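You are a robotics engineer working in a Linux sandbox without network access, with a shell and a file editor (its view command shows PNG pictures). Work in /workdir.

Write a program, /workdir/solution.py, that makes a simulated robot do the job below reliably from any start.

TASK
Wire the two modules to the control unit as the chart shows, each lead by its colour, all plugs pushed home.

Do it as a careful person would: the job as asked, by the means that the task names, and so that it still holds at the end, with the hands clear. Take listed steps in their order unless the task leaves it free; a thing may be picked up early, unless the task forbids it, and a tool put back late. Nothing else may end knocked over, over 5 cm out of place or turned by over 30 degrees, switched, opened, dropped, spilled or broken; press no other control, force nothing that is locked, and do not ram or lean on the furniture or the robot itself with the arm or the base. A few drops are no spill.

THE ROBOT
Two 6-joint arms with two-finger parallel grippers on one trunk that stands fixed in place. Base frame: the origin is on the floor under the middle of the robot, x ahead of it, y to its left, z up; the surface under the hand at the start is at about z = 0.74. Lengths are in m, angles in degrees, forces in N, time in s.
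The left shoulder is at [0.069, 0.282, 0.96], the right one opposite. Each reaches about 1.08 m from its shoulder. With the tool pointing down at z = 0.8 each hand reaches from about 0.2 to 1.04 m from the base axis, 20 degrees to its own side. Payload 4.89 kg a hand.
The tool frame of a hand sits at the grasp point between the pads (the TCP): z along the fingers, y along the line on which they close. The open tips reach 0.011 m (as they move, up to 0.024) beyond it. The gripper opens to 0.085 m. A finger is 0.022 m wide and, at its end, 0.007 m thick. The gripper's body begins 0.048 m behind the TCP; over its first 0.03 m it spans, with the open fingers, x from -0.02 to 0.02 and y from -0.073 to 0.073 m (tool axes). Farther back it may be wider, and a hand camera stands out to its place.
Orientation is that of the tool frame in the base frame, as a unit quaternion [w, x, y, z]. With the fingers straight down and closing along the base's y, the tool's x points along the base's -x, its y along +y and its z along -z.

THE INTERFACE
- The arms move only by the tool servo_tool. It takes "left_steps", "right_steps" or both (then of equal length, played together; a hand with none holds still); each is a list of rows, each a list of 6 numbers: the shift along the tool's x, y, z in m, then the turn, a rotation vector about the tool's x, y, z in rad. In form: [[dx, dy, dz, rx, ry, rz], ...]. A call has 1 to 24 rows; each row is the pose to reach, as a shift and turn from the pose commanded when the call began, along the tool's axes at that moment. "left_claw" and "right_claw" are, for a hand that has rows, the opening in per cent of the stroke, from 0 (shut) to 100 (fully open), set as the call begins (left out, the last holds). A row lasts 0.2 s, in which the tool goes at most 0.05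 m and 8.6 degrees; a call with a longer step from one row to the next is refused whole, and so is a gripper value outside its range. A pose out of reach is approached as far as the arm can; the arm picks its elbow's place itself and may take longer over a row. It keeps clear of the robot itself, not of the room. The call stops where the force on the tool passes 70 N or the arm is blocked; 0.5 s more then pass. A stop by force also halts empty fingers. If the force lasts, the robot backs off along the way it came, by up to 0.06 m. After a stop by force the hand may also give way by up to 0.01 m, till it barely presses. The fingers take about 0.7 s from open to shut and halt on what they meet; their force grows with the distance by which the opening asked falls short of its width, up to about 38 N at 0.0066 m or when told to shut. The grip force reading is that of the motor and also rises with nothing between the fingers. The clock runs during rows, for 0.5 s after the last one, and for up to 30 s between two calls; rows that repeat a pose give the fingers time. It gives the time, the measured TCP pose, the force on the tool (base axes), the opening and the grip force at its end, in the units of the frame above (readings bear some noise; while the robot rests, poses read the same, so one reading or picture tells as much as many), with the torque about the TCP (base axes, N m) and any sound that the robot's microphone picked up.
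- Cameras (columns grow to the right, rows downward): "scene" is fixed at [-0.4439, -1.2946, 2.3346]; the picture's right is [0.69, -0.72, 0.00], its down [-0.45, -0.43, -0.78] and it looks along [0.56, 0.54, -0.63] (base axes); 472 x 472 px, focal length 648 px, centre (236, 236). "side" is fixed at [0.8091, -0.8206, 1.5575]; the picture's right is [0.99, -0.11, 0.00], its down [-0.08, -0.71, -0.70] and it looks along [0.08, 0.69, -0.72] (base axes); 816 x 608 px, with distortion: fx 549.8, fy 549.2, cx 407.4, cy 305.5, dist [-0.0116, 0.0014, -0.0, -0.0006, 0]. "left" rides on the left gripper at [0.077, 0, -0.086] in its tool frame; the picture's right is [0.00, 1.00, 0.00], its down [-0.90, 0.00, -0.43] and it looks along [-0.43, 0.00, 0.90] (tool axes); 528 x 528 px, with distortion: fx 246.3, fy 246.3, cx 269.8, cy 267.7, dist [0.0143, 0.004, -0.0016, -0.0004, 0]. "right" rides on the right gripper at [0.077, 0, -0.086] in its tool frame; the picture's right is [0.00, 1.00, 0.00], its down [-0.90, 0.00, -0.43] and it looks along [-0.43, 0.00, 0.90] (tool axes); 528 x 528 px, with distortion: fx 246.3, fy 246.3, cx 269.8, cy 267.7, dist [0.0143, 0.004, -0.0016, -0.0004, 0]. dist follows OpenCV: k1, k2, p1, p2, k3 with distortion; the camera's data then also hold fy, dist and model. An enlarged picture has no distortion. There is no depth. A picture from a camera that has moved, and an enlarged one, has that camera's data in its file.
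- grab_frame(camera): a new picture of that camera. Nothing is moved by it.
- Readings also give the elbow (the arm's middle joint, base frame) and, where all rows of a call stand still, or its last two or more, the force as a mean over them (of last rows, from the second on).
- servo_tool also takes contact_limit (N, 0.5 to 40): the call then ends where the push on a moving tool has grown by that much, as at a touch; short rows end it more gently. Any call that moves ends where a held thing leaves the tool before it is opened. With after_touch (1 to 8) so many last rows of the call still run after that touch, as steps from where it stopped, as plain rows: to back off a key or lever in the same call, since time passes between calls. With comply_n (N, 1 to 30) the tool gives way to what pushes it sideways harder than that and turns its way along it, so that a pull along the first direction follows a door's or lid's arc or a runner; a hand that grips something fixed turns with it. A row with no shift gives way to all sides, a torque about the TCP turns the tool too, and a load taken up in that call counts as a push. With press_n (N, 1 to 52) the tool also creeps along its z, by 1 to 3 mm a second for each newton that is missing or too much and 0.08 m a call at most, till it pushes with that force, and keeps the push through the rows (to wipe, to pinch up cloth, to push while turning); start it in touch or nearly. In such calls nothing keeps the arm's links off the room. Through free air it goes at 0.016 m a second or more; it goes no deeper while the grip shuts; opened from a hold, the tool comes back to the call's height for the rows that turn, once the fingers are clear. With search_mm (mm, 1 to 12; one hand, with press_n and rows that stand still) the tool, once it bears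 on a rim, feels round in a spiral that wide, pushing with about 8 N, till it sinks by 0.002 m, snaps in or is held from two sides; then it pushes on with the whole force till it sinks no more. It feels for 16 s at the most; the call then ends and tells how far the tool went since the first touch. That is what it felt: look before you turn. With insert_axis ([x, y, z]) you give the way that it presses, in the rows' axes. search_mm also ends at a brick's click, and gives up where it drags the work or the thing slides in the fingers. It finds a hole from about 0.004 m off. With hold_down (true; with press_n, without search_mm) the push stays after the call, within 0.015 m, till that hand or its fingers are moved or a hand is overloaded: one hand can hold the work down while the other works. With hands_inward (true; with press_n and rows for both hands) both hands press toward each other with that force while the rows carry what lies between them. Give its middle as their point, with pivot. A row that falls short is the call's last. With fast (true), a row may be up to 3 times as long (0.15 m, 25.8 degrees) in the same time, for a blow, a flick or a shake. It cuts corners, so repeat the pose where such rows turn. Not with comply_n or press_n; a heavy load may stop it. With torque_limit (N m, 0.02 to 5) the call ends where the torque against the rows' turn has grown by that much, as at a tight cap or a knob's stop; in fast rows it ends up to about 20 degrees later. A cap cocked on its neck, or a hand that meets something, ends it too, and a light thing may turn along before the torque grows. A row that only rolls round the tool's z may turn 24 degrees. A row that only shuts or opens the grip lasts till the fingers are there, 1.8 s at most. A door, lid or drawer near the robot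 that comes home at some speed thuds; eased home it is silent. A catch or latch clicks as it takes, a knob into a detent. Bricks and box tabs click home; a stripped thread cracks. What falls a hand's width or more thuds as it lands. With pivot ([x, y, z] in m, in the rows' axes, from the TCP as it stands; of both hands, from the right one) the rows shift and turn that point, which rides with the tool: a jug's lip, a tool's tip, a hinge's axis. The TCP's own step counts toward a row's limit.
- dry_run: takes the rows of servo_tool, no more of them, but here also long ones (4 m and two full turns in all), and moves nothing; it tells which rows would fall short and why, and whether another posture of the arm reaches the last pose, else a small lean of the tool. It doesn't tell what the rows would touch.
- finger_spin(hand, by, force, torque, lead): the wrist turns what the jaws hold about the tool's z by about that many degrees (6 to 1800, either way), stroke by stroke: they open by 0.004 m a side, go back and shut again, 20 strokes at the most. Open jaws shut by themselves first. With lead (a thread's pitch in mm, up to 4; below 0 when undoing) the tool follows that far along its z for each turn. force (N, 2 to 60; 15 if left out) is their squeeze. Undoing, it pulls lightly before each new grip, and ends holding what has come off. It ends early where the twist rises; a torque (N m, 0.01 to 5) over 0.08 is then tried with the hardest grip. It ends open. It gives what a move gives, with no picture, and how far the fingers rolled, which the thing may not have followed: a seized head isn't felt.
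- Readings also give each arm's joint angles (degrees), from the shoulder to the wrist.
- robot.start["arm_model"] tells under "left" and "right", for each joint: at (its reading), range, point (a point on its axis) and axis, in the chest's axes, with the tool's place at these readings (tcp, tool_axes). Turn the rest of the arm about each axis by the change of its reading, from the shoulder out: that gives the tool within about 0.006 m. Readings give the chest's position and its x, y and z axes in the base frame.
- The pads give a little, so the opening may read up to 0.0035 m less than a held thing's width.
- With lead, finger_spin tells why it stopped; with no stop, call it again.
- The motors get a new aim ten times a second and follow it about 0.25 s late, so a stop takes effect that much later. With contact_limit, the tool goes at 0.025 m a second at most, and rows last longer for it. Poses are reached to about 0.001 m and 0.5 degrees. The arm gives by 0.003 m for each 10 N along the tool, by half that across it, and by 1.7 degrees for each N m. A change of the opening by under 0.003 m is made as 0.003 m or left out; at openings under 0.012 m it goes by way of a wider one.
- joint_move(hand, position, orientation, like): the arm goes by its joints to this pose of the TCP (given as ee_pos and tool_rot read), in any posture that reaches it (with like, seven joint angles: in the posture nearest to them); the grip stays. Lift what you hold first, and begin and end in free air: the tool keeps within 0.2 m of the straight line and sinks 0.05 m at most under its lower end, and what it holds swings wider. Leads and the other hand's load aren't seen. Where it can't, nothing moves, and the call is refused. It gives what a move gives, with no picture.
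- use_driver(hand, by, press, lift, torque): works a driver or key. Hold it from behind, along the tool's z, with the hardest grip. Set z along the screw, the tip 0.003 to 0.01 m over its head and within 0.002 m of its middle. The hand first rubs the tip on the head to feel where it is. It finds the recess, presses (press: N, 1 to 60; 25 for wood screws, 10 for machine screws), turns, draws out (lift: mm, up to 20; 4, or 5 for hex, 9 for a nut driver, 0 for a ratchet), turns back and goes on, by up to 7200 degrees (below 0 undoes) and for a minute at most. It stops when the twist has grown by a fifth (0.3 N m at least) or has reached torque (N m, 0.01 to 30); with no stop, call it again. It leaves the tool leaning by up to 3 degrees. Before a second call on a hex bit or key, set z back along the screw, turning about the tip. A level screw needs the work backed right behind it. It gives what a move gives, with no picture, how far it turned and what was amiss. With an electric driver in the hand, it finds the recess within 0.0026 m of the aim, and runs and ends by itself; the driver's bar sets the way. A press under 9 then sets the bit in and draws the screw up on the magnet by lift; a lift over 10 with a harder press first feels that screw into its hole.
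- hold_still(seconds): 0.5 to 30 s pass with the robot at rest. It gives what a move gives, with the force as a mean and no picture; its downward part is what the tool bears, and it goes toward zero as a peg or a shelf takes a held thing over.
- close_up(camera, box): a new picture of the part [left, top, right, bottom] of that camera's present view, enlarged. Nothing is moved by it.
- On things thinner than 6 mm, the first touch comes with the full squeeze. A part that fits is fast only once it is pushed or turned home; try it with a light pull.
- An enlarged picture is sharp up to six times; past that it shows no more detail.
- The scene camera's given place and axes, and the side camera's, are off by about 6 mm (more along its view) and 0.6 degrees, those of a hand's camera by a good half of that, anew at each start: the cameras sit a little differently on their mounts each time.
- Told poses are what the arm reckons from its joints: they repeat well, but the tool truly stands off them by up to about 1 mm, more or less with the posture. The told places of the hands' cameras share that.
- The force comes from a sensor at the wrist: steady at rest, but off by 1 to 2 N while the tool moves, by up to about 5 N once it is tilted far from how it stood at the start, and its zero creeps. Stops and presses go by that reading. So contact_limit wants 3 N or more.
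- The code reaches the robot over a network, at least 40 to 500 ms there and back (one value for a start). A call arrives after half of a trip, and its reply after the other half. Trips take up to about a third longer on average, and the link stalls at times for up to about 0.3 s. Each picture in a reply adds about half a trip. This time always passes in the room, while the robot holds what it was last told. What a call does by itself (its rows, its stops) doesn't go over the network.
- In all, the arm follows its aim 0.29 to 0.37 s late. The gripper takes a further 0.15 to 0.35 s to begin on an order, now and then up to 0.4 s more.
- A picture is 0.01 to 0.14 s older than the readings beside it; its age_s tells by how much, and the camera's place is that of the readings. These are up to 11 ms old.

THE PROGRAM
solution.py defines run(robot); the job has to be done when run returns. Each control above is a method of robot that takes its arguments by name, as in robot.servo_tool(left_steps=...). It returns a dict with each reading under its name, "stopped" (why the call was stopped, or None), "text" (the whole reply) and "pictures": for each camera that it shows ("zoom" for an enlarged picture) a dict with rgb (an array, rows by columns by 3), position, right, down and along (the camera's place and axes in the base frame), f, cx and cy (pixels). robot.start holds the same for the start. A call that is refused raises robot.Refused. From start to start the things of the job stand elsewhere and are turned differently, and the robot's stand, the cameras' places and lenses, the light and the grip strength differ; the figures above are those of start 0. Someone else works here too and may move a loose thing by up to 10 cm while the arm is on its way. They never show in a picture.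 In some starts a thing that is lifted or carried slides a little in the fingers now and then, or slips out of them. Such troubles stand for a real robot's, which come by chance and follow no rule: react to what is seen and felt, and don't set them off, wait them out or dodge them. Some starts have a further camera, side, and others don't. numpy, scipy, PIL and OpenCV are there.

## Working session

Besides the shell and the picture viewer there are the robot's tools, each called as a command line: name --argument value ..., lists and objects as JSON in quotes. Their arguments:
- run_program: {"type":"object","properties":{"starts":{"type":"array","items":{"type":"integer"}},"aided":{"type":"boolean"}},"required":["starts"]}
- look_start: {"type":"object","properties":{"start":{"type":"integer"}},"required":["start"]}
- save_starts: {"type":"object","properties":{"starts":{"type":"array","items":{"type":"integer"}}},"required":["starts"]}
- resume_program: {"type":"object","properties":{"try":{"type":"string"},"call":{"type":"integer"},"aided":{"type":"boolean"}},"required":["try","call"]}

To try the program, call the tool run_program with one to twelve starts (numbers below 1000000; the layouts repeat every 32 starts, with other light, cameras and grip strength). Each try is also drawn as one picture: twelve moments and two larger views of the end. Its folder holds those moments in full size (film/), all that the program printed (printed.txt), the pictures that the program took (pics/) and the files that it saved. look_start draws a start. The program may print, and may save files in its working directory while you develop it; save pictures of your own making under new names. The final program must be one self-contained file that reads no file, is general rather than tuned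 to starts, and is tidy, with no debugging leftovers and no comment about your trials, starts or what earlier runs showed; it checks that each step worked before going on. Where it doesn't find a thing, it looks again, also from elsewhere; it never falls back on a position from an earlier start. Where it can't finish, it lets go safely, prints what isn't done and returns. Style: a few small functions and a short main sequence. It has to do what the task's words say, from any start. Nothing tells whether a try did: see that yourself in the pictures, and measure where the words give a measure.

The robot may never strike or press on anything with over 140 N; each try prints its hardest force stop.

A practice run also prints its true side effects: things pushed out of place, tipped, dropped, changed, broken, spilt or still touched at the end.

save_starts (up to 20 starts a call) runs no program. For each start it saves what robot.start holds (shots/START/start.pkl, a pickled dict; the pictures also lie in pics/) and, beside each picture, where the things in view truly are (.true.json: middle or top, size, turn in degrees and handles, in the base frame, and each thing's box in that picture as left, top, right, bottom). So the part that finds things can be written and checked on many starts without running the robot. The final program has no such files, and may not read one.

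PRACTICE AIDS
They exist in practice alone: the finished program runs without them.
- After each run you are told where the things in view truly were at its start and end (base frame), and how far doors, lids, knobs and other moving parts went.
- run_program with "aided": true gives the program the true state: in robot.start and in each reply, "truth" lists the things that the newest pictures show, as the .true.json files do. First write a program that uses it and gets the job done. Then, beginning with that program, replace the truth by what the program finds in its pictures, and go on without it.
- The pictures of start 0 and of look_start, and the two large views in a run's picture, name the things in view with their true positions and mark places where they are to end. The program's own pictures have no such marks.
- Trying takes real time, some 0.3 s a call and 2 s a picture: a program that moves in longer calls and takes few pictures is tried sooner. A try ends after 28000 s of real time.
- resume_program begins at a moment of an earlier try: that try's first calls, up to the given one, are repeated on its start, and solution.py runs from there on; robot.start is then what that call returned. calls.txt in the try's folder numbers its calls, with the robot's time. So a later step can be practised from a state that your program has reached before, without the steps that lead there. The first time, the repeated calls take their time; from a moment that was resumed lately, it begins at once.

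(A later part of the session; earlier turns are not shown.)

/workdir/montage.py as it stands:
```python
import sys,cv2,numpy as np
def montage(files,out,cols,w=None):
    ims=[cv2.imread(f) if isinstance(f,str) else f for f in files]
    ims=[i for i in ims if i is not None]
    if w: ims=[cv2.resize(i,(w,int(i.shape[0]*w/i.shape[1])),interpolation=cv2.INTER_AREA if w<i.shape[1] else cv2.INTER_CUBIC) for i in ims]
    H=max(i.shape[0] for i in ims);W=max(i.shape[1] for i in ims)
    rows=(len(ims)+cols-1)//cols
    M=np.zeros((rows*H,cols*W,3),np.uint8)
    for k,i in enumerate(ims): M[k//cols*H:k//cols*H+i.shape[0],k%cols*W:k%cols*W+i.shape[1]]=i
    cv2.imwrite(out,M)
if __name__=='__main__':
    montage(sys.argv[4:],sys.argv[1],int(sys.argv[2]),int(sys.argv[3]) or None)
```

```bash
cd /workdir; sed -n 1,430p src/4_job.py
```

```text
# ---------------------------------------------------------------- taking and laying plugs

def grasp(yaw, tilt):
    """A tool's pose in a plug's frame. With yaw 0 or 180 it takes the sides, with 90 the body's ends."""
    lean = np.radians(abs(tilt))
    lowest = 0.0015 if yaw % 180 == 0 else 0.013 - FINGER_HALF_WIDTH * np.sin(lean)
    height = lowest - BODY[2] + FINGER_TIP * np.cos(lean) + FINGER_HALF_WIDTH * np.sin(lean)
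    back = -0.002 if yaw % 180 == 0 else 0
    return tool_down((back, 0, 0), yaw, tilt) @ pose((0, 0, -height / np.cos(lean)))


def levelled(plug):
    """A lying plug's pose as the closing fingers will square it up."""
    pitch = -np.degrees(np.arcsin(plug[2, 0]))
    if abs(pitch) < 5 and plug[2, 3] < BENCH + BODY[2] + 0.0025:
        return pose((*plug[:2, 3], BENCH + BODY[2]), heading(plug))
    return pose((*plug[:2, 3], max(plug[2, 3], BENCH + BODY[2])), heading(plug), np.clip(pitch, -20, 20))


def turn_left_to_do(end, plug):
    """By how much a plug has to turn to face the boxes without a loop in its lead."""
    return (end.side * heading(plug) + 60) % 360 - 60


def fits(bench, end, tool, opening):
    """Whether the gripper has room in that pose, beside the boxes and the other plugs."""
    points = apply(tool, gripper_points(opening))
    fingers = apply(tool, grid((-0.007, 0, 0.007), (-opening / 2 - 0.004, opening / 2 + 0.004), (0.02, 0.005, -0.01)))
    others = [other.pose for other in bench.lying(end)] + [bench.seat(other) for other in bench.ends if other.home]
    nearest = min((np.linalg.norm(fingers[:, None] - apply(other, grid(np.linspace(-0.014, 0.018, 5), [0], [0])),
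                                  axis=-1).min() for other in others), default=1)
    return bench.gap(points) > 0.004 and points[8:, 2].min() > BENCH + 0.005 and nearest > 0.0125


def choose_grasp(bench, end, goal, plugging):
    """The best hand, grasp and opening that can take a plug where it lies and bring it to the goal."""
    styles = [(0, 15), (0, 25), (0, 7), (0, 33)]
    if not plugging:
        styles += [(180, 15), (180, 0), (0, -10), (180, 28), (0, -25), (90, 15), (-90, 15), (90, 30), (-90, 30)]
    plug = levelled(end.pose)
    hands = sorted(bench.hands.values(), key=lambda hand: -hand.side * (plug[1, 3] + goal[1, 3] - 2 * bench.middle))
    if plugging and end.colour == "blue" and not end.other.home:
        hands = [bench.hands[end.side]]
    for hand, play, (yaw, tilt) in product(hands, (0.014, 0.008), styles):
        hold, opening = grasp(yaw, tilt), 2 * BODY[0 if yaw % 180 else 1] + play
        start, finish = plug @ hold, goal @ hold
        turn = end.side * (turn_left_to_do(end, goal) - turn_left_to_do(end, plug))
        if (hand.plug is None and abs(tool_yaw(finish) - tool_yaw(start) - turn) < 90
                and all(hand.reaches(tool) for tool in (start, raised(start, 0.09), finish, raised(finish, 0.06)))
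                and fits(bench, end, start, opening) and (plugging or fits(bench, end, finish, opening))):
            return hand, hold, opening
    return None


def examine(bench, end, view, reach):
    """Measures a loose plug in a close view."""
    twins = [other.pose for other in bench.lying(end) if other.colour == end.colour]
    plugs = [(plug, share - 5 * apart(plug, end.pose))
             for plug, share in plugs_in(bench, view, end.colour, end.pose[:3, 3], reach)
             if all(apart(plug, twin) > min(0.015, apart(plug, end.pose)) for twin in twins)]
    guess = best_of(plugs)[0] if plugs else end.pose
    plug, share = fit_plug(view, end.colour, pose((*guess[:2, 3], BENCH + BODY[2]), heading(guess)), LYING)
    flat = plug, share  # DEV
    if share < 0.85:
        plug, share = best_of([(plug, share + 0.05)] + [
            fit_plug(view, end.colour, raised(guess, up) @ pose(roll=roll), ANYHOW)
            for up, roll in ((0, 0), (0.003, 30), (0.003, 60))])
    note("  examine", end, show(flat[0]), np.round([flat[1]], 2), *([] if plug is flat[0] else [show(plug), np.round(share, 2), truth(plug)]))  # DEV
    if share < 0.45:
        raise Retry(f"the {end} isn't where it was")
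    return plug


def measure_hold(end):
    """Measures how the plug sits in the fingers; tells whether that is about as expected."""
    hand = end.hand
    expected = end.held
    view = hand.look(expected[:3, 3], 0.026)
    plug, share = fit_plug(view, end.colour, expected, HELD, held=True)
    tight = plug, share  # DEV
    if share < 0.8:
        plug, share = best_of([(plug, share + 0.1)] + [
            fit_plug(view, end.colour, expected @ pose((x, 0, z), pitch=pitch), SLIPPED, held=True)
            for x, z, pitch in [(0, 0, 0), *product((-0.004, 0.004), (-0.004, 0.002), (-10, 10))]])
    note("  hold", show(inverse(expected) @ tight[0]), round(tight[1], 2), *([] if plug is tight[0] else [show(inverse(expected) @ plug), round(share, 2)]), "true", truth(expected), "width", hand.width)  # DEV
    keep("hold", view, end.colour, expected, hand.pose)  # DEV
    if share < 0.4:
        raise Retry(f"the {end} isn't seen in the fingers")
    hand.plug = inverse(hand.pose) @ plug
    return np.linalg.norm(untwist(inverse(expected) @ plug) / np.repeat([0.004, 0.08], 3)) < 1


def close_on(end, hand, plug, tool):
    """Lowers the open fingers round a plug and grips it."""
    hand.feel_to(tool)
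    hand.grip(0)
    hand.plug, end.hand = inverse(hand.pose) @ plug, hand
    note("  gripped", hand.name, hand.width, "off", show(inverse(tool) @ hand.pose), hand.force, "yaw", round(tool_yaw(inverse(plug) @ tool)), "tilt", round(np.degrees(np.arccos(-(inverse(plug) @ tool)[2, 2]))), "tips", round(1000 * (apply(hand.pose, gripper_points(0.017))[:8, 2].min() - BENCH), 1))  # DEV
    if abs(hand.width - 2 * np.abs(hand.plug[1, :3]) @ BODY) > 0.0025:
        raise Retry(f"the fingers didn't close squarely on the {end}")


def draw(bench, cable, *offsets):
    """Pinches a lead at that pose on it, draws it through these offsets and lets go."""
    hands = sorted(bench.hands.values(), key=lambda hand: -hand.side * (cable[1, 3] - bench.middle))
    for hand, yaw in product(hands, (0, 180)):
        tool = tool_down((*cable[:2, 3], BENCH + FINGER_TIP + 0.001), heading(cable) + yaw)
        if hand.plug is None and hand.reaches(tool) and bench.gap(apply(tool, gripper_points(0.026))) > 0.004:
            hand.go(raised(tool, 0.04), 0.026)
            hand.feel_to(tool)
            hand.grip(0)
            note("  pinched", hand.width, show(inverse(tool) @ hand.pose))  # DEV
            try:
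                hand.move(*[pose(offset) @ hand.pose for offset in offsets], contact_limit=GUARD)
            finally:
                hand.grip(0.026)
                hand.move(raised(hand.pose, 0.07), contact_limit=GUARD)
            return True
    return False


def cables_round(bench, end, view):
    """Where other leads show round a lying plug: places (x, y) in its frame, by colour."""
    plug, boxes = levelled(end.pose), [bench.corners(name, 0.002) for name in bench.boxes]
    places = grid(np.arange(-0.07, 0.05, 0.001), np.arange(-0.035, 0.035, 0.001), [BODY[2]])
    pixels = view.pixels(apply(plug, places))
    seen, (u, v) = view.colours(pixels), np.clip(pixels, 0, len(view.rgb) - 1).astype(int).T
    body = grid((-0.018, 0.018), (-0.011, 0.011), (-0.01, 0.01))
    tail = np.r_[grid([-0.015], (-0.008, 0.008), (-0.008, 0.008)), grid([-0.1], (-0.05, 0.05), [-0.005])]
    own = [apply(plug, body), apply(plug, tail)]
    return {colour: places[painted(seen, colour, 0.75 * np.nanmedian(seen)) &
                           (view.clear_of(boxes + own * (colour == end.colour))[v, u] > 0), :2] for colour in NOSE}


def uncover(bench, end, view):
    """Draws a plug out from under another lead, or away from a fixed one. Tells whether it did."""
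    cables, plug = cables_round(bench, end, view), levelled(end.pose)
    fixed = {left.colour for left, right in bench.leads if left.home and right.home}
    between_fingers = [(np.abs(places) < ((0.018, 0.016) if colour in fixed else (0.013, 0.006))).all(1).sum()
                       for colour, places in cables.items()]
    if max(between_fingers): note("  cables", dict(zip(cables, between_fingers)))  # DEV
    if max(between_fingers) < 20:
        return False
    places = np.concatenate(list(cables.values()))
    x = max((0.017, -0.026, -0.042), key=lambda x: min(np.abs(places - (x, 0)).max(1).min(), 0.018))
    offset = 0.045 * np.sign(x) * unit(plug[:3, 0] * [1, 1, 0])
    note("  uncover", end, x)  # DEV
    if not draw(bench, plug @ pose((x, 0, 0)), offset + [0, 0, 0.002]):
        return False
    end.pose = pose(offset) @ plug
    return True


def lowest_grip(view, plug, tool):
    """A tool pose, raised as far as the fingertips need to stay above the bench and any lead beside the plug."""
    beside = apply(placed(plug, (*plug[:2, 3], BENCH + CABLE / 2)),
                   grid(np.linspace(-0.014, 0.014, 8), np.r_[-0.024:-0.0135:0.002, 0.014:0.0245:0.002], [0]))
    floor = BENCH + 0.001 + CABLE * (view.shows_lead(beside).sum() > 2)
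    return raised(tool, max(0, floor - apply(tool, gripper_points(2 * BODY[1]))[:8, 2].min()))


def take(bench, end, goal, plugging):
    """Looks at a plug from above and from close by, and grips it fit for that goal. Tells whether any grasp fits."""
    close = False
    for look in range(7):
        choice = choose_grasp(bench, end, goal, plugging)
        if choice is None:
            return False
        (hand, hold, opening), before = choice, end.pose
        hand.go(raised(levelled(before) @ hold, 0.035 if close else 0.09), opening)
        view = hand.look(before[:3, 3], 0.04 if close else 0.08)
        if not close: keep("far", view, end.colour, before, bench.boxes)  # DEV
        end.pose = examine(bench, end, view, 0.06 if close else 0.1)
        if close and apart(before, end.pose) < 0.004 and before[:3, 0] @ end.pose[:3, 0] > 0.9:
            plug = levelled(end.pose)
            close_on(end, hand, plug, lowest_grip(view, plug, plug @ hold))
            return True
        close = close or look > 2 or not uncover(bench, end, view)
    raise Retry(f"the views of the {end} don't agree")


def let_go(end, relief=(0, 0, 0)):
    """Opens the fingers, giving way by the relief, and lifts the hand off."""
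    hand = end.hand
    end.pose, end.hand, hand.plug = end.held, None, None
    hand.shift(relief, opening=max(hand.width + 0.011, 0.028))
    hand.move(raised(hand.pose, 0.07), step=0.025)


def carry(end, *goals, guard=GUARD):
    """Moves a held plug through these poses, as long as the force on it stays under the guard."""
    hand = end.hand
    if hand.width > 0.012:
        hand.move(*[goal @ inverse(hand.plug) for goal in goals], step=0.025, contact_limit=guard)
    if hand.width < 0.012:
        raise Retry(f"the {end} slipped out")


def lay(bench, end, goal):
    """Carries a held plug over the other leads and sets it down."""
    hand, plug = end.hand, end.held
    height = max(plug[2, 3], goal[2, 3] + 0.035)
    carry(end, placed(plug, (*plug[:2, 3], height)), placed(goal, (*goal[:2, 3], height)), raised(goal, 0.01))
    hand.feel_to(goal @ inverse(hand.plug))
    end.layer = 1 + max(other.layer for other in bench.ends)
    let_go(end)


def nearness(bench, end, places):
    """A cost for a plug at these places (x, y) that grows as other plugs leave the fingers no room."""
    return sum(4 * np.maximum(0.056 - np.linalg.norm(places - other.pose[:2, 3], axis=1), 0)
               for other in bench.lying(end))


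def crowding(bench, end, places):
    """A cost for laying a plug at these places (x, y): on other leads, near other plugs or at the bench's edge."""
    view = bench.overviews[LEFT if places[:, 1].mean() > bench.middle else RIGHT]
    footprint = grid(np.linspace(-0.018, 0.018, 13), np.linspace(-0.02, 0.02, 5), [BENCH + CABLE / 2])
    cost = 0.6 * view.shows_lead(np.pad(places, ((0, 0), (0, 1)))[:, None] + footprint).mean(1)
    return cost + 4 * np.maximum(bench.edge + 0.045 - places[:, 0], 0) + nearness(bench, end, places)


def lay_nearby(bench, end):
    plug = end.held
    x = min(plug[0, 3], bench.face(plug[1, 3] - 0.05, plug[1, 3] + 0.05) - 0.075)
    places = [x, plug[1, 3]] + grid(np.arange(-0.1, 0.011, 0.005), np.arange(-0.06, 0.061, 0.01))
    costs = 0.5 * np.linalg.norm(places - plug[:2, 3], axis=1) + crowding(bench, end, places)
    if plug[2, 3] > BENCH + 0.025:
        carry(end, placed(plug, (x, *plug[1:3, 3])), guard=None)
    lay(bench, end, placed(plug, (*places[costs.argmin()], BENCH + BODY[2])))


def set_down(bench, end):
    """Empties the hand that took this plug: lays it at a free place, or else just lets go."""
    for step in (lay_nearby, lambda _, end: let_go(end)):
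        try:
            if end.hand is not None:
                step(bench, end)
        except Retry as trouble:
            print(trouble)


def persist(step, bench, *ends, tries=4):
    """Tries a step on these ends till it works, setting them down after each failure; tells whether it did."""
    for attempt in range(tries):
        note("==", step.__name__, *ends[:1], attempt)  # DEV
        try:
            step(bench, *ends)
            return True
        except Retry as trouble:
            print(trouble)
            for end in ends:
                set_down(bench, end)
    return False


# ---------------------------------------------------------------- rearranging leads

def segment_distance(point, starts, finish):
    along = np.clip(((point - starts) * (finish - starts)).sum(1) / ((finish - starts) ** 2).sum(1), 0, 1)
    return np.linalg.norm(point - starts - along[:, None] * (finish - starts), axis=1)


def relocate(bench, end, places, yaws, costs):
    """Lays a plug at the cheapest of these places (x, y) to which a hand can bring it; returns its index."""
    for index in np.argsort(costs)[:80:4]:
        goal = pose((*places[index], BENCH + BODY[2]), yaws[index])
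        if take(bench, end, goal, False):
            note("  lay", end, show(goal), "cost", round(costs[index], 3))  # DEV
            lay(bench, end, goal)
            return index
    raise Retry(f"no hand can get at the {end}")


def pull_in(bench, end):
    """Pinches a lead whose end hangs over the bench's edge and lays it back. Tells whether there was one."""
    for side, y in ((end.side, 0.1), (end.side, 0.35), (-end.side, 0.15)):
        hand, y = bench.hands[side], bench.middle + side * y
        if hand.plug is not None:
            continue
        for distance in (0.35, 0.22):
            hand.go(hand.aimed_at((bench.edge + 0.02, y, BENCH), distance, 0, 0), STROKE)
            cable = spot_overhang(hand.look(), end.colour, bench.edge, y)
            if cable is None:
                break
            y = cable[1, 3]
        else:
            note("  pull_in", end, show(cable))  # DEV
            end.pose = cable
            return draw(bench, cable, (0, 0, 0.08), (0.09, 0.04 * end.side, 0.08), (0.14, 0.04 * end.side, 0.005))
    return False


def find(bench, ends):
    """Makes sure of where these ends lie, and brings back any that hang over the edge."""
    for _ in range(4):
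        missing = survey(bench, ends)
        if not missing:
            return
        if not pull_in(bench, missing[0]):
            break
    raise Retry(f"the {missing[0]} isn't seen")


def hindrance(bench, places):
    """How much a plug at these places (x, y) would lie under the bows to come or under the sockets."""
    red, black, _, blue, _ = (np.maximum(0.05 - bench.outside_bow(lead, places), 0) for lead in bench.leads)
    faces = np.where(places[:, 1] > bench.middle, bench.face(bench.middle, 1), bench.face(-1, bench.middle))
    sockets = np.minimum(places[:, 0] - faces + 0.09, 0.38 - np.abs(places[:, 1] - bench.middle))
    return red + black + 0.3 * np.minimum(blue, 0.05) + np.maximum(sockets, 0)


def clearing_places(bench, end):
    """Places (x, y) for a long lead's plug, with its yaw, where the far plug would be drawn to, and a cost."""
    here, far = end.pose[:2, 3], end.other.pose[:2, 3]
    places = here + grid(np.arange(-0.22, 0.02, 0.005), end.side * np.arange(-0.04, 0.25, 0.01))
    drawn = np.maximum(np.linalg.norm(places - far, axis=1) - LENGTH[end.colour], 0)
    trailing = far + drawn[:, None] * unit(here - far)
    behind = here + 0.58 * (far - here)
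    worse = np.maximum(hindrance(bench, trailing) - hindrance(bench, far[None]), 0)
    costs = 3 * (hindrance(bench, places) + worse) + crowding(bench, end, places)
    costs += 0.25 * np.linalg.norm(places - here, axis=1) + 0.3 * drawn + 0.5 * nearness(bench, end.other, trailing)
    for other in bench.lying(end):
        costs += 4 * np.maximum(0.035 - segment_distance(other.pose[:2, 3], places, behind), 0)
    return places, np.degrees(np.arctan2(*(places - behind).T[::-1])), trailing, costs


def move_out(bench, end):
    """Lays a long lead's plug clear of the bows to come, so that its own lead covers no other plug."""
    find(bench, [end])
    places, yaws, trailing, costs = clearing_places(bench, end)
    chosen = relocate(bench, end, places, yaws, costs)
    end.other.pose = placed(end.other.pose, (*trailing[chosen], BENCH + BODY[2]))
    survey(bench, [end, end.other])


def pair_blue_plugs(bench):
    """Pairs the blue plugs so that those of a lead lie in line and its length apart."""
    def misfit(left, right):
        askew = abs((inverse(left.pose) @ right.pose)[1, 3]) + abs((inverse(right.pose) @ left.pose)[1, 3])
        return abs(apart(left.pose, right.pose) - LENGTH["blue"]) + 0.1 * askew

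    (a, b), (c, d) = bench.leads[3:]
    note("pairing", round(misfit(a, d) + misfit(c, b), 3), round(misfit(a, b) + misfit(c, d), 3))  # DEV
    if misfit(a, d) + misfit(c, b) < misfit(a, b) + misfit(c, d):
        b.swap(d)


def clear_front(bench):
    """Moves those plugs of the long leads that the short leads would cover, the foremost first."""
    ends = [end for end in bench.ends if end.colour not in SHORT_LEADS]
    moves = dict.fromkeys(ends, 0)
    survey(bench, ends)
    pair_blue_plugs(bench)
    while in_the_way := [end for end in ends if end.seen and moves[end] < 2 and
                         hindrance(bench, end.pose[None, :2, 3])[0] > 0.02 + 0.015 * moves[end]]:
        end = min(in_the_way, key=lambda end: end.pose[0, 3])
        moves[end] += 1
        persist(move_out, bench, end, tries=2)


def make_ready(bench, end):
    """Lays a plug so that a hand can take it the right way for its socket."""
    plug, seat = levelled(end.pose), bench.seat(end)
    turn = turn_left_to_do(end, plug)
    y = np.clip(np.clip(plug[1, 3], seat[1, 3] - 0.38, seat[1, 3] + 0.38), bench.middle - 0.42, bench.middle + 0.42)
    face = bench.face(y - 0.1, y + 0.1)
    wish = np.array([np.clip(plug[0, 3], face - 0.13, face - 0.08), y])
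    places = wish + grid(np.arange(-0.04, 0.011, 0.005), np.arange(-0.08, 0.081, 0.01))
    costs = np.linalg.norm(places - wish, axis=1) + crowding(bench, end, places)
    if end.other.home:
        anchor = bench.seat(end.other)
        costs += 3 * np.maximum(np.linalg.norm(places - anchor[:2, 3], axis=1) - max(apart(plug, anchor), 0.18), 0)
    note("make_ready", end, show(plug), "turn", round(turn))  # DEV
    yaw = end.side * np.clip(turn, 0, 45 if end.other.home and end.colour in SHORT_LEADS else 80)
    relocate(bench, end, places, np.full(len(places), yaw), costs)


def fetch(bench, end):
    """Gets a plug into a hand, held the right way for its socket."""
    for _ in range(4):
        if end.hand is not None:
            return
        find(bench, [end])
        if turn_left_to_do(end, end.pose) > 135 or not take(bench, end, bench.seat(end), True):
            make_ready(bench, end)
    if end.hand is None:
        raise Retry(f"the {end} can't be taken the right way")


# ---------------------------------------------------------------- plugging in

def locate_box(bench, hand, end):
    """Looks at an end's box from above its socket; returns the picture and the plug's pose when home."""
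    box = bench.boxes[end.box]
    view = hand.look(apply(box, (0, 0.7 * LABELS[end.box][end.socket][0], SOCKET_HEIGHT)), 0.09)
    seen, share = fit_box(view, end.box, box)
    note("  box", end.box, show(inverse(box) @ seen), round(share, 2))  # DEV
    if share < 0.2:
        seen = search_box(hand.look(), end.box, box[1, 3])
        if seen is None:
            raise Retry(f"box {end.box} isn't where it was")
    bench.boxes[end.box] = placed(seen, (*seen[:2, 3], BENCH))
    return view, end.seat(seen)


def bring_to_socket(bench, end):
    """Carries a held plug over its socket, finds that anew and lowers the plug before it; returns its seat."""
    plug, over = end.held, raised(bench.seat(end), 0.07)
    lifted = placed(plug, (*plug[:2, 3], max(plug[2, 3], over[2, 3] - 0.03)))
    face = bench.face(plug[1, 3], over[1, 3])

    def way(x, near):
        return lifted, placed(lifted, (min(x, plug[0, 3]), *lifted[1:3, 3])), placed(near, (x, *near[1:3, 3])), over

    end.hand.make_room(over)
    try:
        carry(end, *way(face - 0.065, over))
    except Caught:
        carry(end, *way(face - 0.24, raised(over, -0.04)))  # round the front of the bows
    _, seat = locate_box(bench, end.hand, end)
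    before = seat @ pose((-NOSE[end.colour] - 0.014, 0, 0))
    carry(end, raised(before, 0.07), before)
    return seat


def line_up(end, seat):
    """Measures the hold where no label lies behind the plug, and sets its nose just before the socket."""
    for _ in range(3):
        carry(end, seat @ pose((-0.04, 0, 0)), guard=None)
```

```bash
cd /workdir; sed -n 431,900p src/4_job.py
```

```text
        if measure_hold(end):
            break
    goal = seat @ pose((-NOSE[end.colour] - 0.003, 0, 0))
    for _ in range(3):
        carry(end, goal, guard=None)
        if np.abs((inverse(goal) @ end.held)[1:3, 3]).max() < 0.0005:
            break


def push(end, seat, overshoot):
    """Pushes a plug in till it snaps or sticks, and at most by overshoot past its seat, as the box may slide.

    Returns how far it has come past its seat, or None if it snapped in.
    """
    hand, axis, zero = end.hand, seat[:3, 0], end.hand.force
    zero_moment = hand.moment  # DEV

    def past():
        return (inverse(seat) @ end.held)[0, 3]

    stopped = hand.shift(axis * max(-past() - 0.004, 0.002))
    while not hand.snapped:
        force = hand.force - zero
        along = -force @ axis
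        note("    push", round(-past() * 1000, 1), np.round(force, 1), np.round(hand.moment - zero_moment + np.cross(hand.pose[:3, 3] - (hand.pose @ hand.plug @ pose((0.02, 0, 0)))[:3, 3], force), 2))  # DEV
        on_rim = along > 14 and past() < 0.0025 - NOSE[end.colour]
        if stopped or on_rim or along > 45 or past() > overshoot or hand.width < 0.012:
            return past()
        stopped = hand.shift(axis * 0.003 + 0.0001 * (force + along * axis))
    note("    push", round(-past() * 1000, 1), np.round(hand.force - zero, 1), "True")  # DEV
    hand.shift(axis * 0.0015)
    return None


def leave_in_socket(end, seat):
    end.home = True
    let_go(end, 0.00025 * max(-end.hand.force @ seat[:3, 0] - 5, 0) * -seat[:3, 0])


def look_into_socket(bench, hand, end):
    """An end's seat, and how far out of it its plug is seen to stand."""
    for yaw in (0, 30, -30):
        hand.go(raised(bench.seat(end) @ grasp(0, 15) @ pose(yaw=yaw), 0.07), 0.028)
        view, seat = locate_box(bench, hand, end)
        plug, share = best_of(fit_plug(view, end.colour, seat @ pose((x, 0, 0)), SEATED) for x in (0, -0.005))
        note("  is_home", end, show(inverse(seat) @ plug), round(share, 2), "true", truth(seat))  # DEV
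        if share > 0.3:
            return seat, -(inverse(seat) @ plug)[0, 3]
    end.home = False
    raise Retry(f"the {end} isn't in its socket")


def check_home(bench, end, snapped=True):
    """Looks whether a plug is flush in its socket; takes it anew and pushes if it isn't or if it didn't snap."""
    hand = bench.hands[LEFT if bench.seat(end)[1, 3] > bench.middle + 0.02 else RIGHT]
    for _ in range(4):
        seat, out = look_into_socket(bench, hand, end)
        if snapped and out < 0.0022:
            return
        plug, end.home = seat @ pose((-out, 0, 0)), False
        hand.move(raised(plug @ grasp(0, 15), 0.025))
        close_on(end, hand, plug, plug @ grasp(0, 15))
        push(end, seat, 0.06)
        leave_in_socket(end, seat)
        snapped = True
    end.home = False
    raise Retry(f"the {end} doesn't go home")


def connect(bench, end):
    """Gets one end of a lead home."""
    if end.home:
        return check_home(bench, end)
    fetch(bench, end)
    seat = bring_to_socket(bench, end)
    for _ in range(3):
        line_up(end, seat)
        past = push(end, seat, 0.004)
        if past is None or past > 0.0025 - NOSE[end.colour]:
            leave_in_socket(end, seat)
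            return check_home(bench, end, past is None)
    raise Retry(f"the {end} doesn't enter its socket")


# ---------------------------------------------------------------- the leads

def choose_outer_plug(bench, first, second):
    find(bench, [first, second])
    if abs(first.pose[1, 3] - bench.middle) < abs(second.pose[1, 3] - bench.middle):
        first.swap(second)


def wire_short_lead(bench, lead):
    """Brings a short lead round from beside its module, outer plug first, with the other trailing."""
    first, second = sorted(lead, key=lambda end: end.box != "unit")
    persist(choose_outer_plug, bench, first, second, tries=1)
    if persist(connect, bench, first):
        second.pose = bench.seat(first) @ pose((-0.1, 0.15 * second.side, 0))
    persist(connect, bench, second)


def order_blue_leads(bench):
    """Settles which blue lead goes first and into which sockets: its bow is to leave the other's plugs free."""
    def rest(lead):
        return next(other for other in bench.leads[3:] if other is not lead)

    def cost(lead, sockets):
        own, others = (np.array([end.pose[:2, 3] for end in ends]) for ends in (lead, rest(lead)))
        on_top = max(end.layer for end in lead) > max(end.layer for end in rest(lead))
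        covering = np.clip(0.055 - bench.outside_bow(sockets, others), 0, 0.07).sum()
        return covering + 0.1 * (own - others)[:, 0].mean() - 0.015 * on_top

    lead, sockets = min(product(bench.leads[3:], repeat=2), key=lambda choice: cost(*choice))
    note("  blue order", *sockets, [round(cost(*c), 3) for c in product(bench.leads[3:], repeat=2)])  # DEV
    for end, twin in zip(lead, sockets):
        end.swap(twin)
    bench.leads[3:] = sockets, rest(sockets)


def hang_together(left, right):
    """Draws two held plugs gently apart and feels whether they are on one lead."""
    for end in (right, left):
        carry(end, raised(end.held, 0.02))
    hand, tail = left.hand, (BOOT[1, 0], 0, 0)
    way = apply(left.held, tail) - apply(right.held, tail)
    slack = LENGTH["blue"] + 2 * tail[0] - np.linalg.norm(way)
    if slack > 0.015:
        carry(left, pose((slack - 0.01) * unit(way)) @ left.held)
    before = hand.pose  # DEV
    taut = hand.follow(poses_between(hand.pose, pose(0.05 * unit(way)) @ hand.pose, 0.0025), contact_limit=4)
    note("  taut", bool(taut), "slack", round(slack, 4), "went", round(apart(before, hand.pose), 4), hand.force, right.hand.force)  # DEV
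    hand.shift(-0.015 * unit(way))
    if min(hand.width, right.hand.width) < 0.012:
        raise Retry("a blue plug slipped out")
    return bool(taut)


def take_both_ends(bench, left, right):
    """Takes both ends of a long lead, so that neither strays."""
    fetch(bench, left)
    fetch(bench, right)


def take_first_blue_lead(bench, *ends):
    find(bench, ends)
    order_blue_leads(bench)
    (left, right), (_, twin) = bench.leads[3:]
    take_both_ends(bench, left, right)
    if not hang_together(left, right):
        set_down(bench, right)
        right.swap(twin)
        raise Retry("the two blue plugs were of different leads")


def give_slack(bench, left):
    """Holds a lead's left plug where the right one reaches its socket with ease."""
    plug, y = left.held, bench.seat(left.other)[1, 3]
    x = min(plug[0, 3], bench.face(bench.middle, plug[1, 3]) - 0.1)
    carry(left, raised(plug, 0.03), pose((x, np.clip(plug[1, 3], y + 0.3, y + 0.38), BENCH + 0.06), 70))


def wire_held_lead(bench, left, right):
    if left.hand is not None:
        persist(give_slack, bench, left, tries=1)
    persist(connect, bench, right)
    persist(connect, bench, left)


def wire_blue_leads(bench):
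    if persist(take_first_blue_lead, bench, *bench.leads[3], *bench.leads[4]):
        wire_held_lead(bench, *bench.leads[3])
        persist(take_both_ends, bench, *bench.leads[4], tries=2)
        wire_held_lead(bench, *bench.leads[4])


def check_all(bench):
    """Looks at every plug once more, and connects again those that have come out."""
    for end in sorted(bench.ends, key=lambda end: -bench.seat(end)[1, 3]):
        persist(connect, bench, end, tries=3)


def park(bench):
    for hand in bench.hands.values():
        hand.park()


def run(robot):
    bench = Bench(robot)
    red, black, (orange_left, orange_right) = bench.leads[:3]
    if persist(find_boxes, bench, tries=2):
        persist(clear_front, bench)
        wire_short_lead(bench, red)
        wire_short_lead(bench, black)
        persist(connect, bench, orange_left)
        wire_blue_leads(bench)
        persist(connect, bench, orange_right)
        check_all(bench)
    persist(park, bench)
    for end in bench.ends:
        if not end.home:
            print(f"Not done: the {end} isn't home.")
```

```bash
cd /workdir; cat src/2_vision.py; cat src/dev.txt; cat build.py
```

```text
# ---------------------------------------------------------------- pictures

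class View:
    """A picture of a hand camera. The mount error is how that camera sits off its told place."""

    def __init__(self, picture, mount_error, gripper=()):
        self.rgb = picture["rgb"].astype(np.float32)
        self.lens = picture
        self.mount_error = mount_error
        self.gripper = list(gripper)  # the corners of its parts
        self.told = pose(picture["position"])
        self.told[:3, :3] = np.column_stack([picture["right"], picture["down"], picture["along"]])

    @property
    def pose(self):
        return self.told @ twist(self.mount_error)

    def pixels(self, points, frame=None):
        """Where points fall in the picture; the frame takes them into the camera's."""
        seen = apply(inverse(self.pose) if frame is None else frame, points)
        x, y = np.moveaxis(seen[..., :2] / np.maximum(seen[..., 2:], 0.01), -1, 0)
        k1, k2, p1, p2, k3 = self.lens.get("dist", np.zeros(5))
        r2 = np.minimum(x * x + y * y, 3)
        stretch = 1 + r2 * (k1 + r2 * (k2 + r2 * k3))
        u = x * stretch + 2 * p1 * x * y + p2 * (r2 + 2 * x * x)
        v = y * stretch + 2 * p2 * x * y + p1 * (r2 + 2 * y * y)
        return np.stack([self.lens["f"] * u + self.lens["cx"],
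                         self.lens.get("fy", self.lens["f"]) * v + self.lens["cy"]], -1)

    def colours(self, pixels):
        """The colours at these pixels, NaN outside of the picture."""
        where = [pixels[..., 1] - 0.5, pixels[..., 0] - 0.5]
        return np.stack([map_coordinates(self.rgb[..., k], where, order=1, cval=np.nan) for k in range(3)], -1)

    def clear_of(self, things):
        """Which pixels show neither the gripper nor these things, each given by its corners."""
        clear = np.ones(self.rgb.shape[:2], np.uint8)
        for corners in self.gripper + things:
            cv2.fillConvexPoly(clear, cv2.convexHull(np.clip(self.pixels(corners), -9000, 9000).astype(np.int32)), 0)
        return clear

    def shows_lead(self, points, colours=("blue", "orange", "red")):
        """Which of these points appear in the colour of a lead."""
        seen = self.colours(self.pixels(points))
        return np.any([painted(seen, colour) for colour in colours], axis=0)

    def point_at(self, pixel, height):
        """Where the line of sight through a pixel meets a level plane."""
        camera = self.pose
        ray = camera[:3, :3] @ [pixel[0] - self.lens["cx"], pixel[1] - self.lens["cy"], self.lens["f"]]
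        return camera[:3, 3] + ray * (height - camera[2, 3]) / ray[2]


def strength(rgb, colour):
    """A channel in which that colour stands out from grey."""
    r, g, b = np.moveaxis(rgb, -1, 0)
    return {"blue": b - r, "red": r - g, "orange": r - b, "black": -(r + g + b) / 3}[colour]


def painted(rgb, colour, grey=150):
    """Which pixels have that colour; black is judged against the brightness of grey."""
    r, g, b = np.moveaxis(rgb, -1, 0)
    return {"blue": (b - r > 0.4 * b + 8) & (b > g),
            "red": (r - g > 0.45 * r + 8) & (g - b < 0.13 * r + 4),
            "orange": (r - b > 0.45 * r + 8) & (g - b > 0.17 * r + 4) & (g < 0.83 * r),
            "black": rgb.max(-1) < 0.48 * grey}[colour]


# ---------------------------------------------------------------- fitting outlines to pictures

def find_edges(view, frame, outline, reach):
    """Looks across an outline for the edges of its paint.

    An outline holds points, their tangents, their outward directions and their colours.
    Returns the points whose edge was seen, the edges' pixels, their normals and the metres per pixel.
    """
    points, tangents, outwards, colours = outline
    pixels = view.pixels(points, frame)
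    along = view.pixels(points + 1e-4 * tangents, frame) - pixels
    normals = unit(along[:, ::-1] * [1, -1] + 1e-9)
    normals *= np.sign(((view.pixels(points + 1e-4 * outwards, frame) - pixels) * normals).sum(1))[:, None]
    scale = max(apply(frame, points)[:, 2].mean(), 0.05) / view.lens["f"]
    steps = np.arange(-reach / scale - 4, reach / scale + 4, 0.5)
    profiles = view.colours(pixels[:, None] + steps[:, None] * normals[:, None])
    found, offsets = np.zeros(len(points), bool), np.zeros(len(points))
    for colour in set(colours):
        rows = np.flatnonzero(colours == colour)
        level = strength(profiles[rows], colour)
        inside, outside = profiles[rows, :-10], profiles[rows, 10:]
        drop = np.nan_to_num(level[:, :-10] - level[:, 10:])
        drop *= painted(inside, colour, 1.4 * outside.mean(-1))
        best = (drop * (1 - 0.4 * np.abs(steps[5:-5] / steps[0]))).argmax(1)
        window = best[:, None] + np.arange(11)
        slopes = np.clip(-np.diff(np.nan_to_num(np.take_along_axis(level, window, 1))), 1e-3, None) ** 2
        offsets[rows] = (slopes * (steps[window[:, :-1]] + 0.25)).sum(1) / slopes.sum(1)
        found[rows] = drop[np.arange(len(rows)), best] > (18 if colour == "black" else 30)
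    return points[found], (pixels + offsets[:, None] * normals)[found], normals[found], scale


def fit(sights, spread, reaches):
    """Adjusts values, about zero within their spread, till the outlines lie on their edges.

    A sight is a view, a function from the values to the thing's pose in that camera's frame
    and a function from that pose to the thing's outline.
    Returns the values and, for each sight, the share of the outline that matches.
    """
    def misses(values):
        return [((view.pixels(points, frame(values)) - pixels) * normals).sum(1) * scale
                for (view, frame, _), (points, pixels, normals, scale) in zip(sights, edges)]

    def residuals(scaled):
        off = np.concatenate(misses(scaled * spread)) / (reach / 6)
        return np.r_[np.sign(off) * np.sqrt(np.log1p(off ** 2)), scaled]

    scaled = np.zeros(len(spread))
    for reach in reaches:
        frames = [frame(scaled * spread) for _, frame, _ in sights]
        outlines = [outline(frame) for (_, _, outline), frame in zip(sights, frames)]
        edges = [find_edges(sight[0], frame, outline, reach) for sight, frame, outline in zip(sights, frames, outlines)]
        scaled = least_squares(residuals, scaled, method="lm", max_nfev=6 * len(spread) + 6).x
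    shares = [(np.abs(off) < max(0.0002, 0.7 * edge[3])).sum() / len(outline[0])
              for off, edge, outline in zip(misses(scaled * spread), edges, outlines)]
    return scaled * spread, shares


# ---------------------------------------------------------------- boxes

def label_outline(name):
    """The outline of the socket labels on a box's face and top."""
    rows = []
    for (y, colour), (middle, across, up) in product(LABELS[name].values(), (FRONT_LABEL, TOP_LABEL)):
        for out, along in ((across, up), (-across, up), (up, across), (-up, across)):
            rows += [(middle + [0, y, 0] + out + t * along, unit(along), unit(out), colour)
                     for t in np.linspace(-0.85, 0.85, 9)]
    return tuple(np.array(column) for column in zip(*rows))


def box_guesses(view, name):
    """Poses of a box that would explain a red patch in the picture, the best first."""
    points, _, outwards, colours = label_outline(name)
    count, _, stats, middles = cv2.connectedComponentsWithStats(painted(view.rgb, "red").astype(np.uint8))
    guesses = []
    for patch in np.flatnonzero(stats[1:count, cv2.CC_STAT_AREA] > 120) + 1:
        for label, yaw, dy in product((FRONT_LABEL, TOP_LABEL), range(-30, 31, 5), (-0.004, 0, 0.004)):
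            middle = view.point_at(middles[patch], BENCH + label[0, 2])
            box = pose(middle, yaw) @ pose(-label[0] - [0, LABELS[name]["+"][0] + dy, 0])
            inside, outside = (view.colours(view.pixels(apply(box, points + d * outwards))) for d in (-0.004, 0.004))
            score = sum((painted(inside, c) & ~painted(outside, c))[colours == c].sum() for c in set(colours))
            guesses.append((score, box))
    return [box for _, box in sorted(guesses, key=lambda guess: -guess[0])]


def fit_box(view, name, guess, reaches=(0.005, 0.003, 0.0015, 0.001)):
    """A box's pose as that view shows it, and how well it matches."""
    def moved(values):
        return guess @ twist(np.r_[values[:3], 0, 0, values[3]])

    outline, to_camera = label_outline(name), inverse(view.pose)
    sight = (view, lambda values: to_camera @ moved(values), lambda _: outline)
    values, shares = fit([sight], np.array([0.01, 0.01, 0.001, 0.05]), reaches)
    return moved(values), shares[0]


def calibrate(boxes, sightings, mount_errors):
    """Refines the boxes' poses and the cameras' mount errors from (view, box name) pairs, in place."""
    def box(values, name):
        x, y, yaw = values[12:].reshape(-1, 3)[list(boxes).index(name)]
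        return placed(boxes[name], [*boxes[name][:2, 3], BENCH]) @ twist([x, y, 0, 0, 0, yaw])

    def sight(view, name):
        start = 0 if view.mount_error is mount_errors[0] else 6
        outline = label_outline(name)
        return view, lambda values: inverse(view.told @ twist(values[start:start + 6])) @ box(values, name), \
            lambda _: outline

    spread = np.r_[([0.004] * 3 + [0.007] * 3) * 2, [0.01, 0.01, 0.05] * len(boxes)]
    reaches = (0.008, 0.005, 0.003, 0.0015, 0.0015)
    values, shares = fit([sight(*sighting) for sighting in sightings], spread, reaches)
    boxes.update({name: box(values, name) for name in boxes})
    mount_errors[0][:], mount_errors[1][:] = values[:6], values[6:12]
    return shares


# ---------------------------------------------------------------- plugs

# How far a plug may be off a guess, in its own frame: shifts, then roll, pitch and yaw.
LYING = (0.004, 0.004, 0.0007, 0.03, 0.03, 0.2)
ANYHOW = (0.004, 0.004, 0.004, 0.2, 0.2, 0.2)
HELD = (0.002, 0.001, 0.002, 0.008, 0.008, 0.008)
SLIPPED = (0.004, 0.001, 0.004, 0.008, 0.1, 0.008)
SEATED = (0.004, 0.0005, 0.0005, 0.02, 0.02, 0.02)


def plug_outline(frame, colour, held=False):
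    """The silhouette of a plug's body and boot; the frame is its pose in the camera's.

    The long sides of a held plug lie in the shade of the pads and are left out.
    """
    eye, core, axes, rows = inverse(frame)[:3, 3], BODY - ROUNDING, np.eye(3), []
    for axis, first, second in product(range(held, 3), (-1, 1), (-1, 1)):
        faces = np.array([first * axes[(axis + 1) % 3], second * axes[(axis + 2) % 3]])
        corner = faces.sum(0) * core
        if np.prod(faces @ (eye - corner) + 1e-9) < 0:
            out = unit(np.cross(axes[axis], eye - corner))
            out *= np.sign(out @ faces.sum(0))
            near_end = corner[0] * eye[0] > core[0] ** 2
            hidden = 0 if not near_end else 0.6 if corner[0] < 0 else 0.9  # behind the boot or the nose
            rows += [(corner + t * core * axes[axis] + ROUNDING * out, axes[axis], out, colour)
                     for t in np.linspace(-0.95, 0.95, 12) if abs(t) > hidden]
    for side, t in product((-1, 1), (0.35, 0.55, 0.75)):
        x, radius = BOOT[0] + t * (BOOT[1] - BOOT[0])
        out = side * unit(np.cross(axes[0], eye))
        rows.append((x * axes[0] + radius * out, axes[0], out, colour))
    return tuple(np.array(column) for column in zip(*rows))


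def fit_plug(view, colour, guess, spread, held=False):
    """A plug's pose as that view shows it, and how well it matches."""
    seen = inverse(view.pose) @ guess
    sight = (view, lambda values: seen @ twist(values), lambda frame: plug_outline(frame, colour, held))
    values, shares = fit([sight], np.array(spread), (0.004, 0.002, 0.001, 0.0006))
    return guess @ twist(values), shares[0]


def best_of(fits):
    return max(fits, key=lambda result: result[1], default=(None, 0))


def plug_guess(view, mask, colour, middle):
    """The flat-lying plug near that point which explains a mask best."""
    def inked(points):
        u, v = np.moveaxis(np.clip(view.pixels(points), 0, len(mask) - 1).astype(int), -1, 0)
        return mask[v, u].mean(-1)

    shifts = grid(*[(-0.005, -0.0025, 0, 0.0025, 0.005)] * 2, [0])[:, None]
    tail, nose = grid(np.linspace(-0.034, -0.018, 6), [0], [0]), grid([0.023, 0.028], [-0.003, 0.003], [0])
    best = (-np.inf, None)
    for yaw in range(0, 360, 10):
        plug = pose(middle, yaw)
        points, _, outwards, _ = plug_outline(inverse(view.pose) @ plug, colour)
        inside, outside, on_tail, on_nose = (inked(apply(plug, part) + shifts) for part in
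                                             (points - 0.002 * outwards, points + 0.002 * outwards, tail, nose))
        scores = inside - outside + 0.4 * on_tail - 0.2 * on_nose
        if scores.max() > best[0]:
            best = scores.max(), placed(plug, middle + shifts[scores.argmax(), 0])
    return best


def level_plane(area, height):
    """Points a millimetre apart over an area (x and y ranges)."""
    xs, ys = (np.arange(low, high, 0.001) for low, high in area)
    return np.stack(np.meshgrid(xs, ys, [height], indexing="ij"), -1)[:, :, 0]


def spot_plugs(view, colour, area, hidden):
    """The plugs of a colour that lie in an area (x and y ranges), each with how well it matches.

    Hidden lists the corners of things that are to be left out.
    """
    plane = level_plane(area, BENCH + BODY[2])
    if min(plane.shape[:2]) < 20:
        return []
    clear, pixels = view.clear_of(hidden), (view.pixels(plane) - 0.5).astype(np.float32)
    on_bench = cv2.remap(clear, pixels, None, cv2.INTER_NEAREST) > 0
    if not on_bench.any():
        return []
    grey = np.median(cv2.remap(view.rgb, pixels, None, cv2.INTER_NEAREST)[on_bench])
    mask = (painted(view.rgb, colour, grey) * clear).astype(np.float32)
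    own = (cv2.remap(mask, pixels, None, cv2.INTER_LINEAR) > 0.4).astype(np.uint8)
    others = view.shows_lead(plane, {"blue", "orange", "red"} - {colour}).astype(np.uint8)
    covered = cv2.morphologyEx(own, cv2.MORPH_CLOSE, np.ones((10, 10))) & cv2.dilate(others, np.ones((5, 5)))
    from_above = np.pad(own | covered, 1)
    thickness = cv2.GaussianBlur(cv2.distanceTransform(from_above, cv2.DIST_L2, 5)[1:-1, 1:-1], (0, 0), 2)
    plugs = []
    for _ in range(12):
        row, column = np.unravel_index(thickness.argmax(), thickness.shape)
        if thickness[row, column] < 5:
            break
        cv2.circle(thickness, (int(column), int(row)), 17 + int(thickness[row, column]) // 2, 0, -1)
        score, guess = plug_guess(view, mask, colour, plane[row, column])
        if score > 0.55:
            plug, share = fit_plug(view, colour, guess, LYING)
            if share > 0.4 and all(apart(plug, other) > 0.014 for other, _ in plugs):
                plugs.append((plug, share))
    return plugs


def spot_overhang(view, colour, edge, y):
    """Where a lead leaves the bench without coming back: a pose on it that heads outward, or None."""
    plane = level_plane(((edge - 0.15, edge + 0.05), (y - 0.25, y + 0.25)), BENCH + CABLE / 2)
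    mask = cv2.morphologyEx(view.shows_lead(plane, [colour]).astype(np.uint8), cv2.MORPH_CLOSE, np.ones((5, 5)))
    count, parts = cv2.connectedComponents(mask[:175])
    for part in range(1, count):
        own = parts == part
        crossings = cv2.connectedComponents(own[-1:].astype(np.uint8))[0] - 1
        if crossings == 1 and own[:145].any() and not own[:, [0, -1]].any():
            point = plane[174][own[-1]].mean(0)
            near = plane[(mask > 0) & (np.linalg.norm(plane - point, axis=-1) < 0.02)] - point
            along = np.linalg.svd(near, full_matrices=False)[2][0]
            return pose(point, np.degrees(np.arctan2(*(along[1::-1] * -np.sign(along[0])))))
    return None





# ---- development aids
import time, collections
DEV = {"calls": 0, "time": collections.Counter(), "sim": 0, "pic": ""}


def show(frame):
    e = Rotation.from_matrix(frame[:3, :3]).as_euler("ZYX", degrees=True)
    return "[%.1f %.1f %.1f|%.0f %.0f %.0f]" % (*(frame[:3, 3] * 1000), *e)


def note(*items):
    import re
    print("#%d" % DEV["calls"], re.sub(r"np\.float64\(([^)]*)\)", r"\1", " ".join(str(i) for i in items)).replace("'", ""), flush=True)


def truth(frame):
    things = [t for t in DEV.get("truth") or [] if "plug" in t["name"]]
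    if not things:
        return ""
    t = min(things, key=lambda t: np.linalg.norm(t["centre"] - frame[:3, 3]))
    centre = apply(inverse(frame), t["centre"]) - [0.0015 * ("blue" in t["name"]), 0, 0]
    return "<%.1f %.1f %.1f tilt %s>" % (*(centre * 1000), t.get("tilt"))


def keep(name, *things):
    import os, pickle
    os.makedirs("kept", exist_ok=True)
    plain = [dict(lens=t.lens, error=t.mount_error.copy(), gripper=t.gripper) if isinstance(t, View) else t for t in things]
    pickle.dump((plain, DEV.get("truth")), open("kept/%s_%03d.pkl" % (name, DEV["calls"]), "wb"))


class Spy:
    def __init__(self, robot):
        self.robot, self.start, self.Refused = robot, robot.start, robot.Refused

    def __getattr__(self, name):
        def call(**kw):
            DEV["calls"] += 1
            if DEV["calls"] > 900:
                raise SystemError("too many calls")
            t = time.time()
            reply = getattr(self.robot, name)(**kw)
            DEV["time"][name] += round(time.time() - t, 1)
            if reply.get("truth"):
                DEV["truth"] = reply["truth"]["things"] if isinstance(reply["truth"], dict) else reply["truth"]
            if "heard" in reply["text"] and "snap" not in reply["text"]:
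                note("   HEARD", reply["text"][reply["text"].index("heard"):][:60].replace("\n", " "))
            if name in ("grab_frame", "close_up"):
                import os
                from PIL import Image
                os.makedirs("calls", exist_ok=True)
                for picture in reply["pictures"].values():
                    Image.fromarray(picture["rgb"]).save("calls/%03d.jpg" % DEV["calls"], quality=88)
            return reply
        return call


real_run = run


def run(robot):
    import builtins, io, contextlib, traceback, warnings
    warnings.simplefilter("ignore")
    t = time.time()
    with open("log.txt", "w", buffering=1) as f, contextlib.redirect_stdout(f):
        try:
            real_run(Spy(robot))
        except Exception:
            traceback.print_exc(file=f)
        note("real time", time.strftime("%H:%M:%S", time.gmtime(t)), round(time.time() - t), {k: round(v) for k, v in DEV["time"].items()})
    lines = open("log.txt").read().split("\n")
    print("\n".join([l[:150] for l in lines if l and not l.startswith("#")][-6:]), lines[-2])
import sys,glob
s=''.join(open(f).read() for f in sorted(glob.glob('/workdir/src/[0-9]*.py')))
if 'final' in sys.argv:
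    s=''.join(l for l in s.splitlines(True) if '# DEV' not in l)
else:
    s+=open('/workdir/src/dev.txt').read()
open('/workdir/solution.py','w').write(s)
compile(s,'solution.py','exec')
```

```bash
cd /workdir; ls runs runs/012; cat tmp/brief.py; cat tmp/top.py
```

```text
runs:
002_start1
003_start0
004_start0
005_start0
006_start0
007_start0
008_start0
009_start0
009_start1
009_start2
010_start0
010_start1
010_start2
010_start3
010_start4
010_start5
011_start10
011_start11
011_start12
011_start13
011_start14
011_start15
011_start33
011_start4
011_start6
011_start7
011_start8
011_start9
012_start32
012_start34
012_start35
012_start37
012_start38
012_start39
012_start40
012_start41
012_start43
012_start44
012_start45
012_start46
import sys,re
for f in sys.argv[1:]:
    print('=====',f); out=[];push=[]
    for l in open(f):
        l=l.rstrip()
        m=re.match(r'#(\d+)\s+push (\S+) \[\s*(\S+)\s+(\S+)\s+(\S+)\s*\](.*)',l)
        if m:
            mo=re.findall(r'-?\d+\.\d*',m[6])
            push.append('%s:%.0f,%.0f,%.0f%s'%(m[2],-float(m[3]),float(m[4]),float(m[5]),'!' if 'True' in m[6] else '(%.0f,%.0f)'%(100*float(mo[1]),100*float(mo[2])))); continue
        if push: print('      push',' '.join(push)); push=[]
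        if re.search(r'calibrated|survey \d \[\]|lined up',l): continue
        m=re.search(r'examine .*\] \[([\d.]+)\]$',l)
        if m and float(m[1])>.75 and l.count('|')==1: continue
        print(re.sub(r' plug for| width.*','',l)[:170])
# top-down maps of the survey pictures of a run, one per phase
import sys,json,glob,re;sys.path.insert(0,'/workdir')
from solution import *
from PIL import Image
from montage import montage
def load(run):
    log=open(run+'/log.txt').read()
    errs=[np.array(eval(x))/1000 for x in re.findall(r'array\((\[[^\]]*\])\)',log)[:2]]
    calls=sorted(glob.glob(run+'/calls/*.jpg')); pics=sorted([p for p in glob.glob(run+'/pics/*.png') if '/000_' not in p],key=lambda p:int(p.split('/')[-1].split('_')[0]))
    m={int(c.split('/')[-1][:-4]):p for c,p in zip(calls,pics)}
    cal=[l for l in log.split('\n') if 'calibrated' in l][0]
    b={n:[float(x) for x in re.split(r'[ |]',v)] for n,v in re.findall(r'(\w+): \[([^\]]*)\]',cal)}
    boxes={n:pose(np.array(v[:3])/1000,v[3]) for n,v in b.items()}
    def view(n):
        f=m[n]; d=json.load(open(f[:-4]+'.json')); d['rgb']=np.array(Image.open(f).convert('RGB'))
        side=0 if d['position'][1]>boxes['unit'][1,3] else 1
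        if 'left' in f: side=0
        if 'right' in f: side=1
        return View(d,errs[side])
    return log,m,boxes,view
def top(views,y0,z=BENCH+0.003):
    plane=level_plane(((0.56,0.92),(y0-0.56,y0+0.56)),z)[::-1,::-1]
    out=np.zeros(plane.shape,np.uint8); best=np.full(plane.shape[:2],9.)
    for v in views:
        px=(v.pixels(plane)-.5).astype(np.float32)
        im=cv2.remap(v.rgb,px,None,cv2.INTER_LINEAR); d=np.linalg.norm(plane[...,:2]-v.pose[:2,3],axis=-1)
        d[im.sum(-1)==0]=9
        out[d<best]=im[d<best]; best=np.minimum(best,d)
    return np.ascontiguousarray(out[...,::-1])
if __name__=='__main__':
    ims=[]
    for run in sys.argv[3:]:
        log,m,boxes,view=load(run)
        marks=[(int(a),b) for a,b in re.findall(r'#(\d+) == (.*)',log)]+[(9999,'')]
        for key in sys.argv[2].split(','):
            ks=[k for k,(n,t) in enumerate(marks) if re.search(key,t)] if key!='first' else [-1]
            for k in ks[:2]:
                lo,hi=(marks[k][0],marks[k+1][0]) if k>=0 else (20,marks[0][0])
                ns=[n for n in m if lo<n<=hi and 'zoom' not in m[n]]
                if not ns: continue
                im=top([view(n) for n in ns[::-1]],boxes['unit'][1,3])
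                cv2.putText(im,run[5:]+' '+(marks[k][1] if k>=0 else 'first')+str(ns),(5,20),0,0.7,(0,255,255),2); ims.append(im)
    montage(ims,sys.argv[1],2 if len(ims)<9 else 3,800 if len(ims)<9 else 660)ls: cannot access 'runs/012': No such file or directory
```

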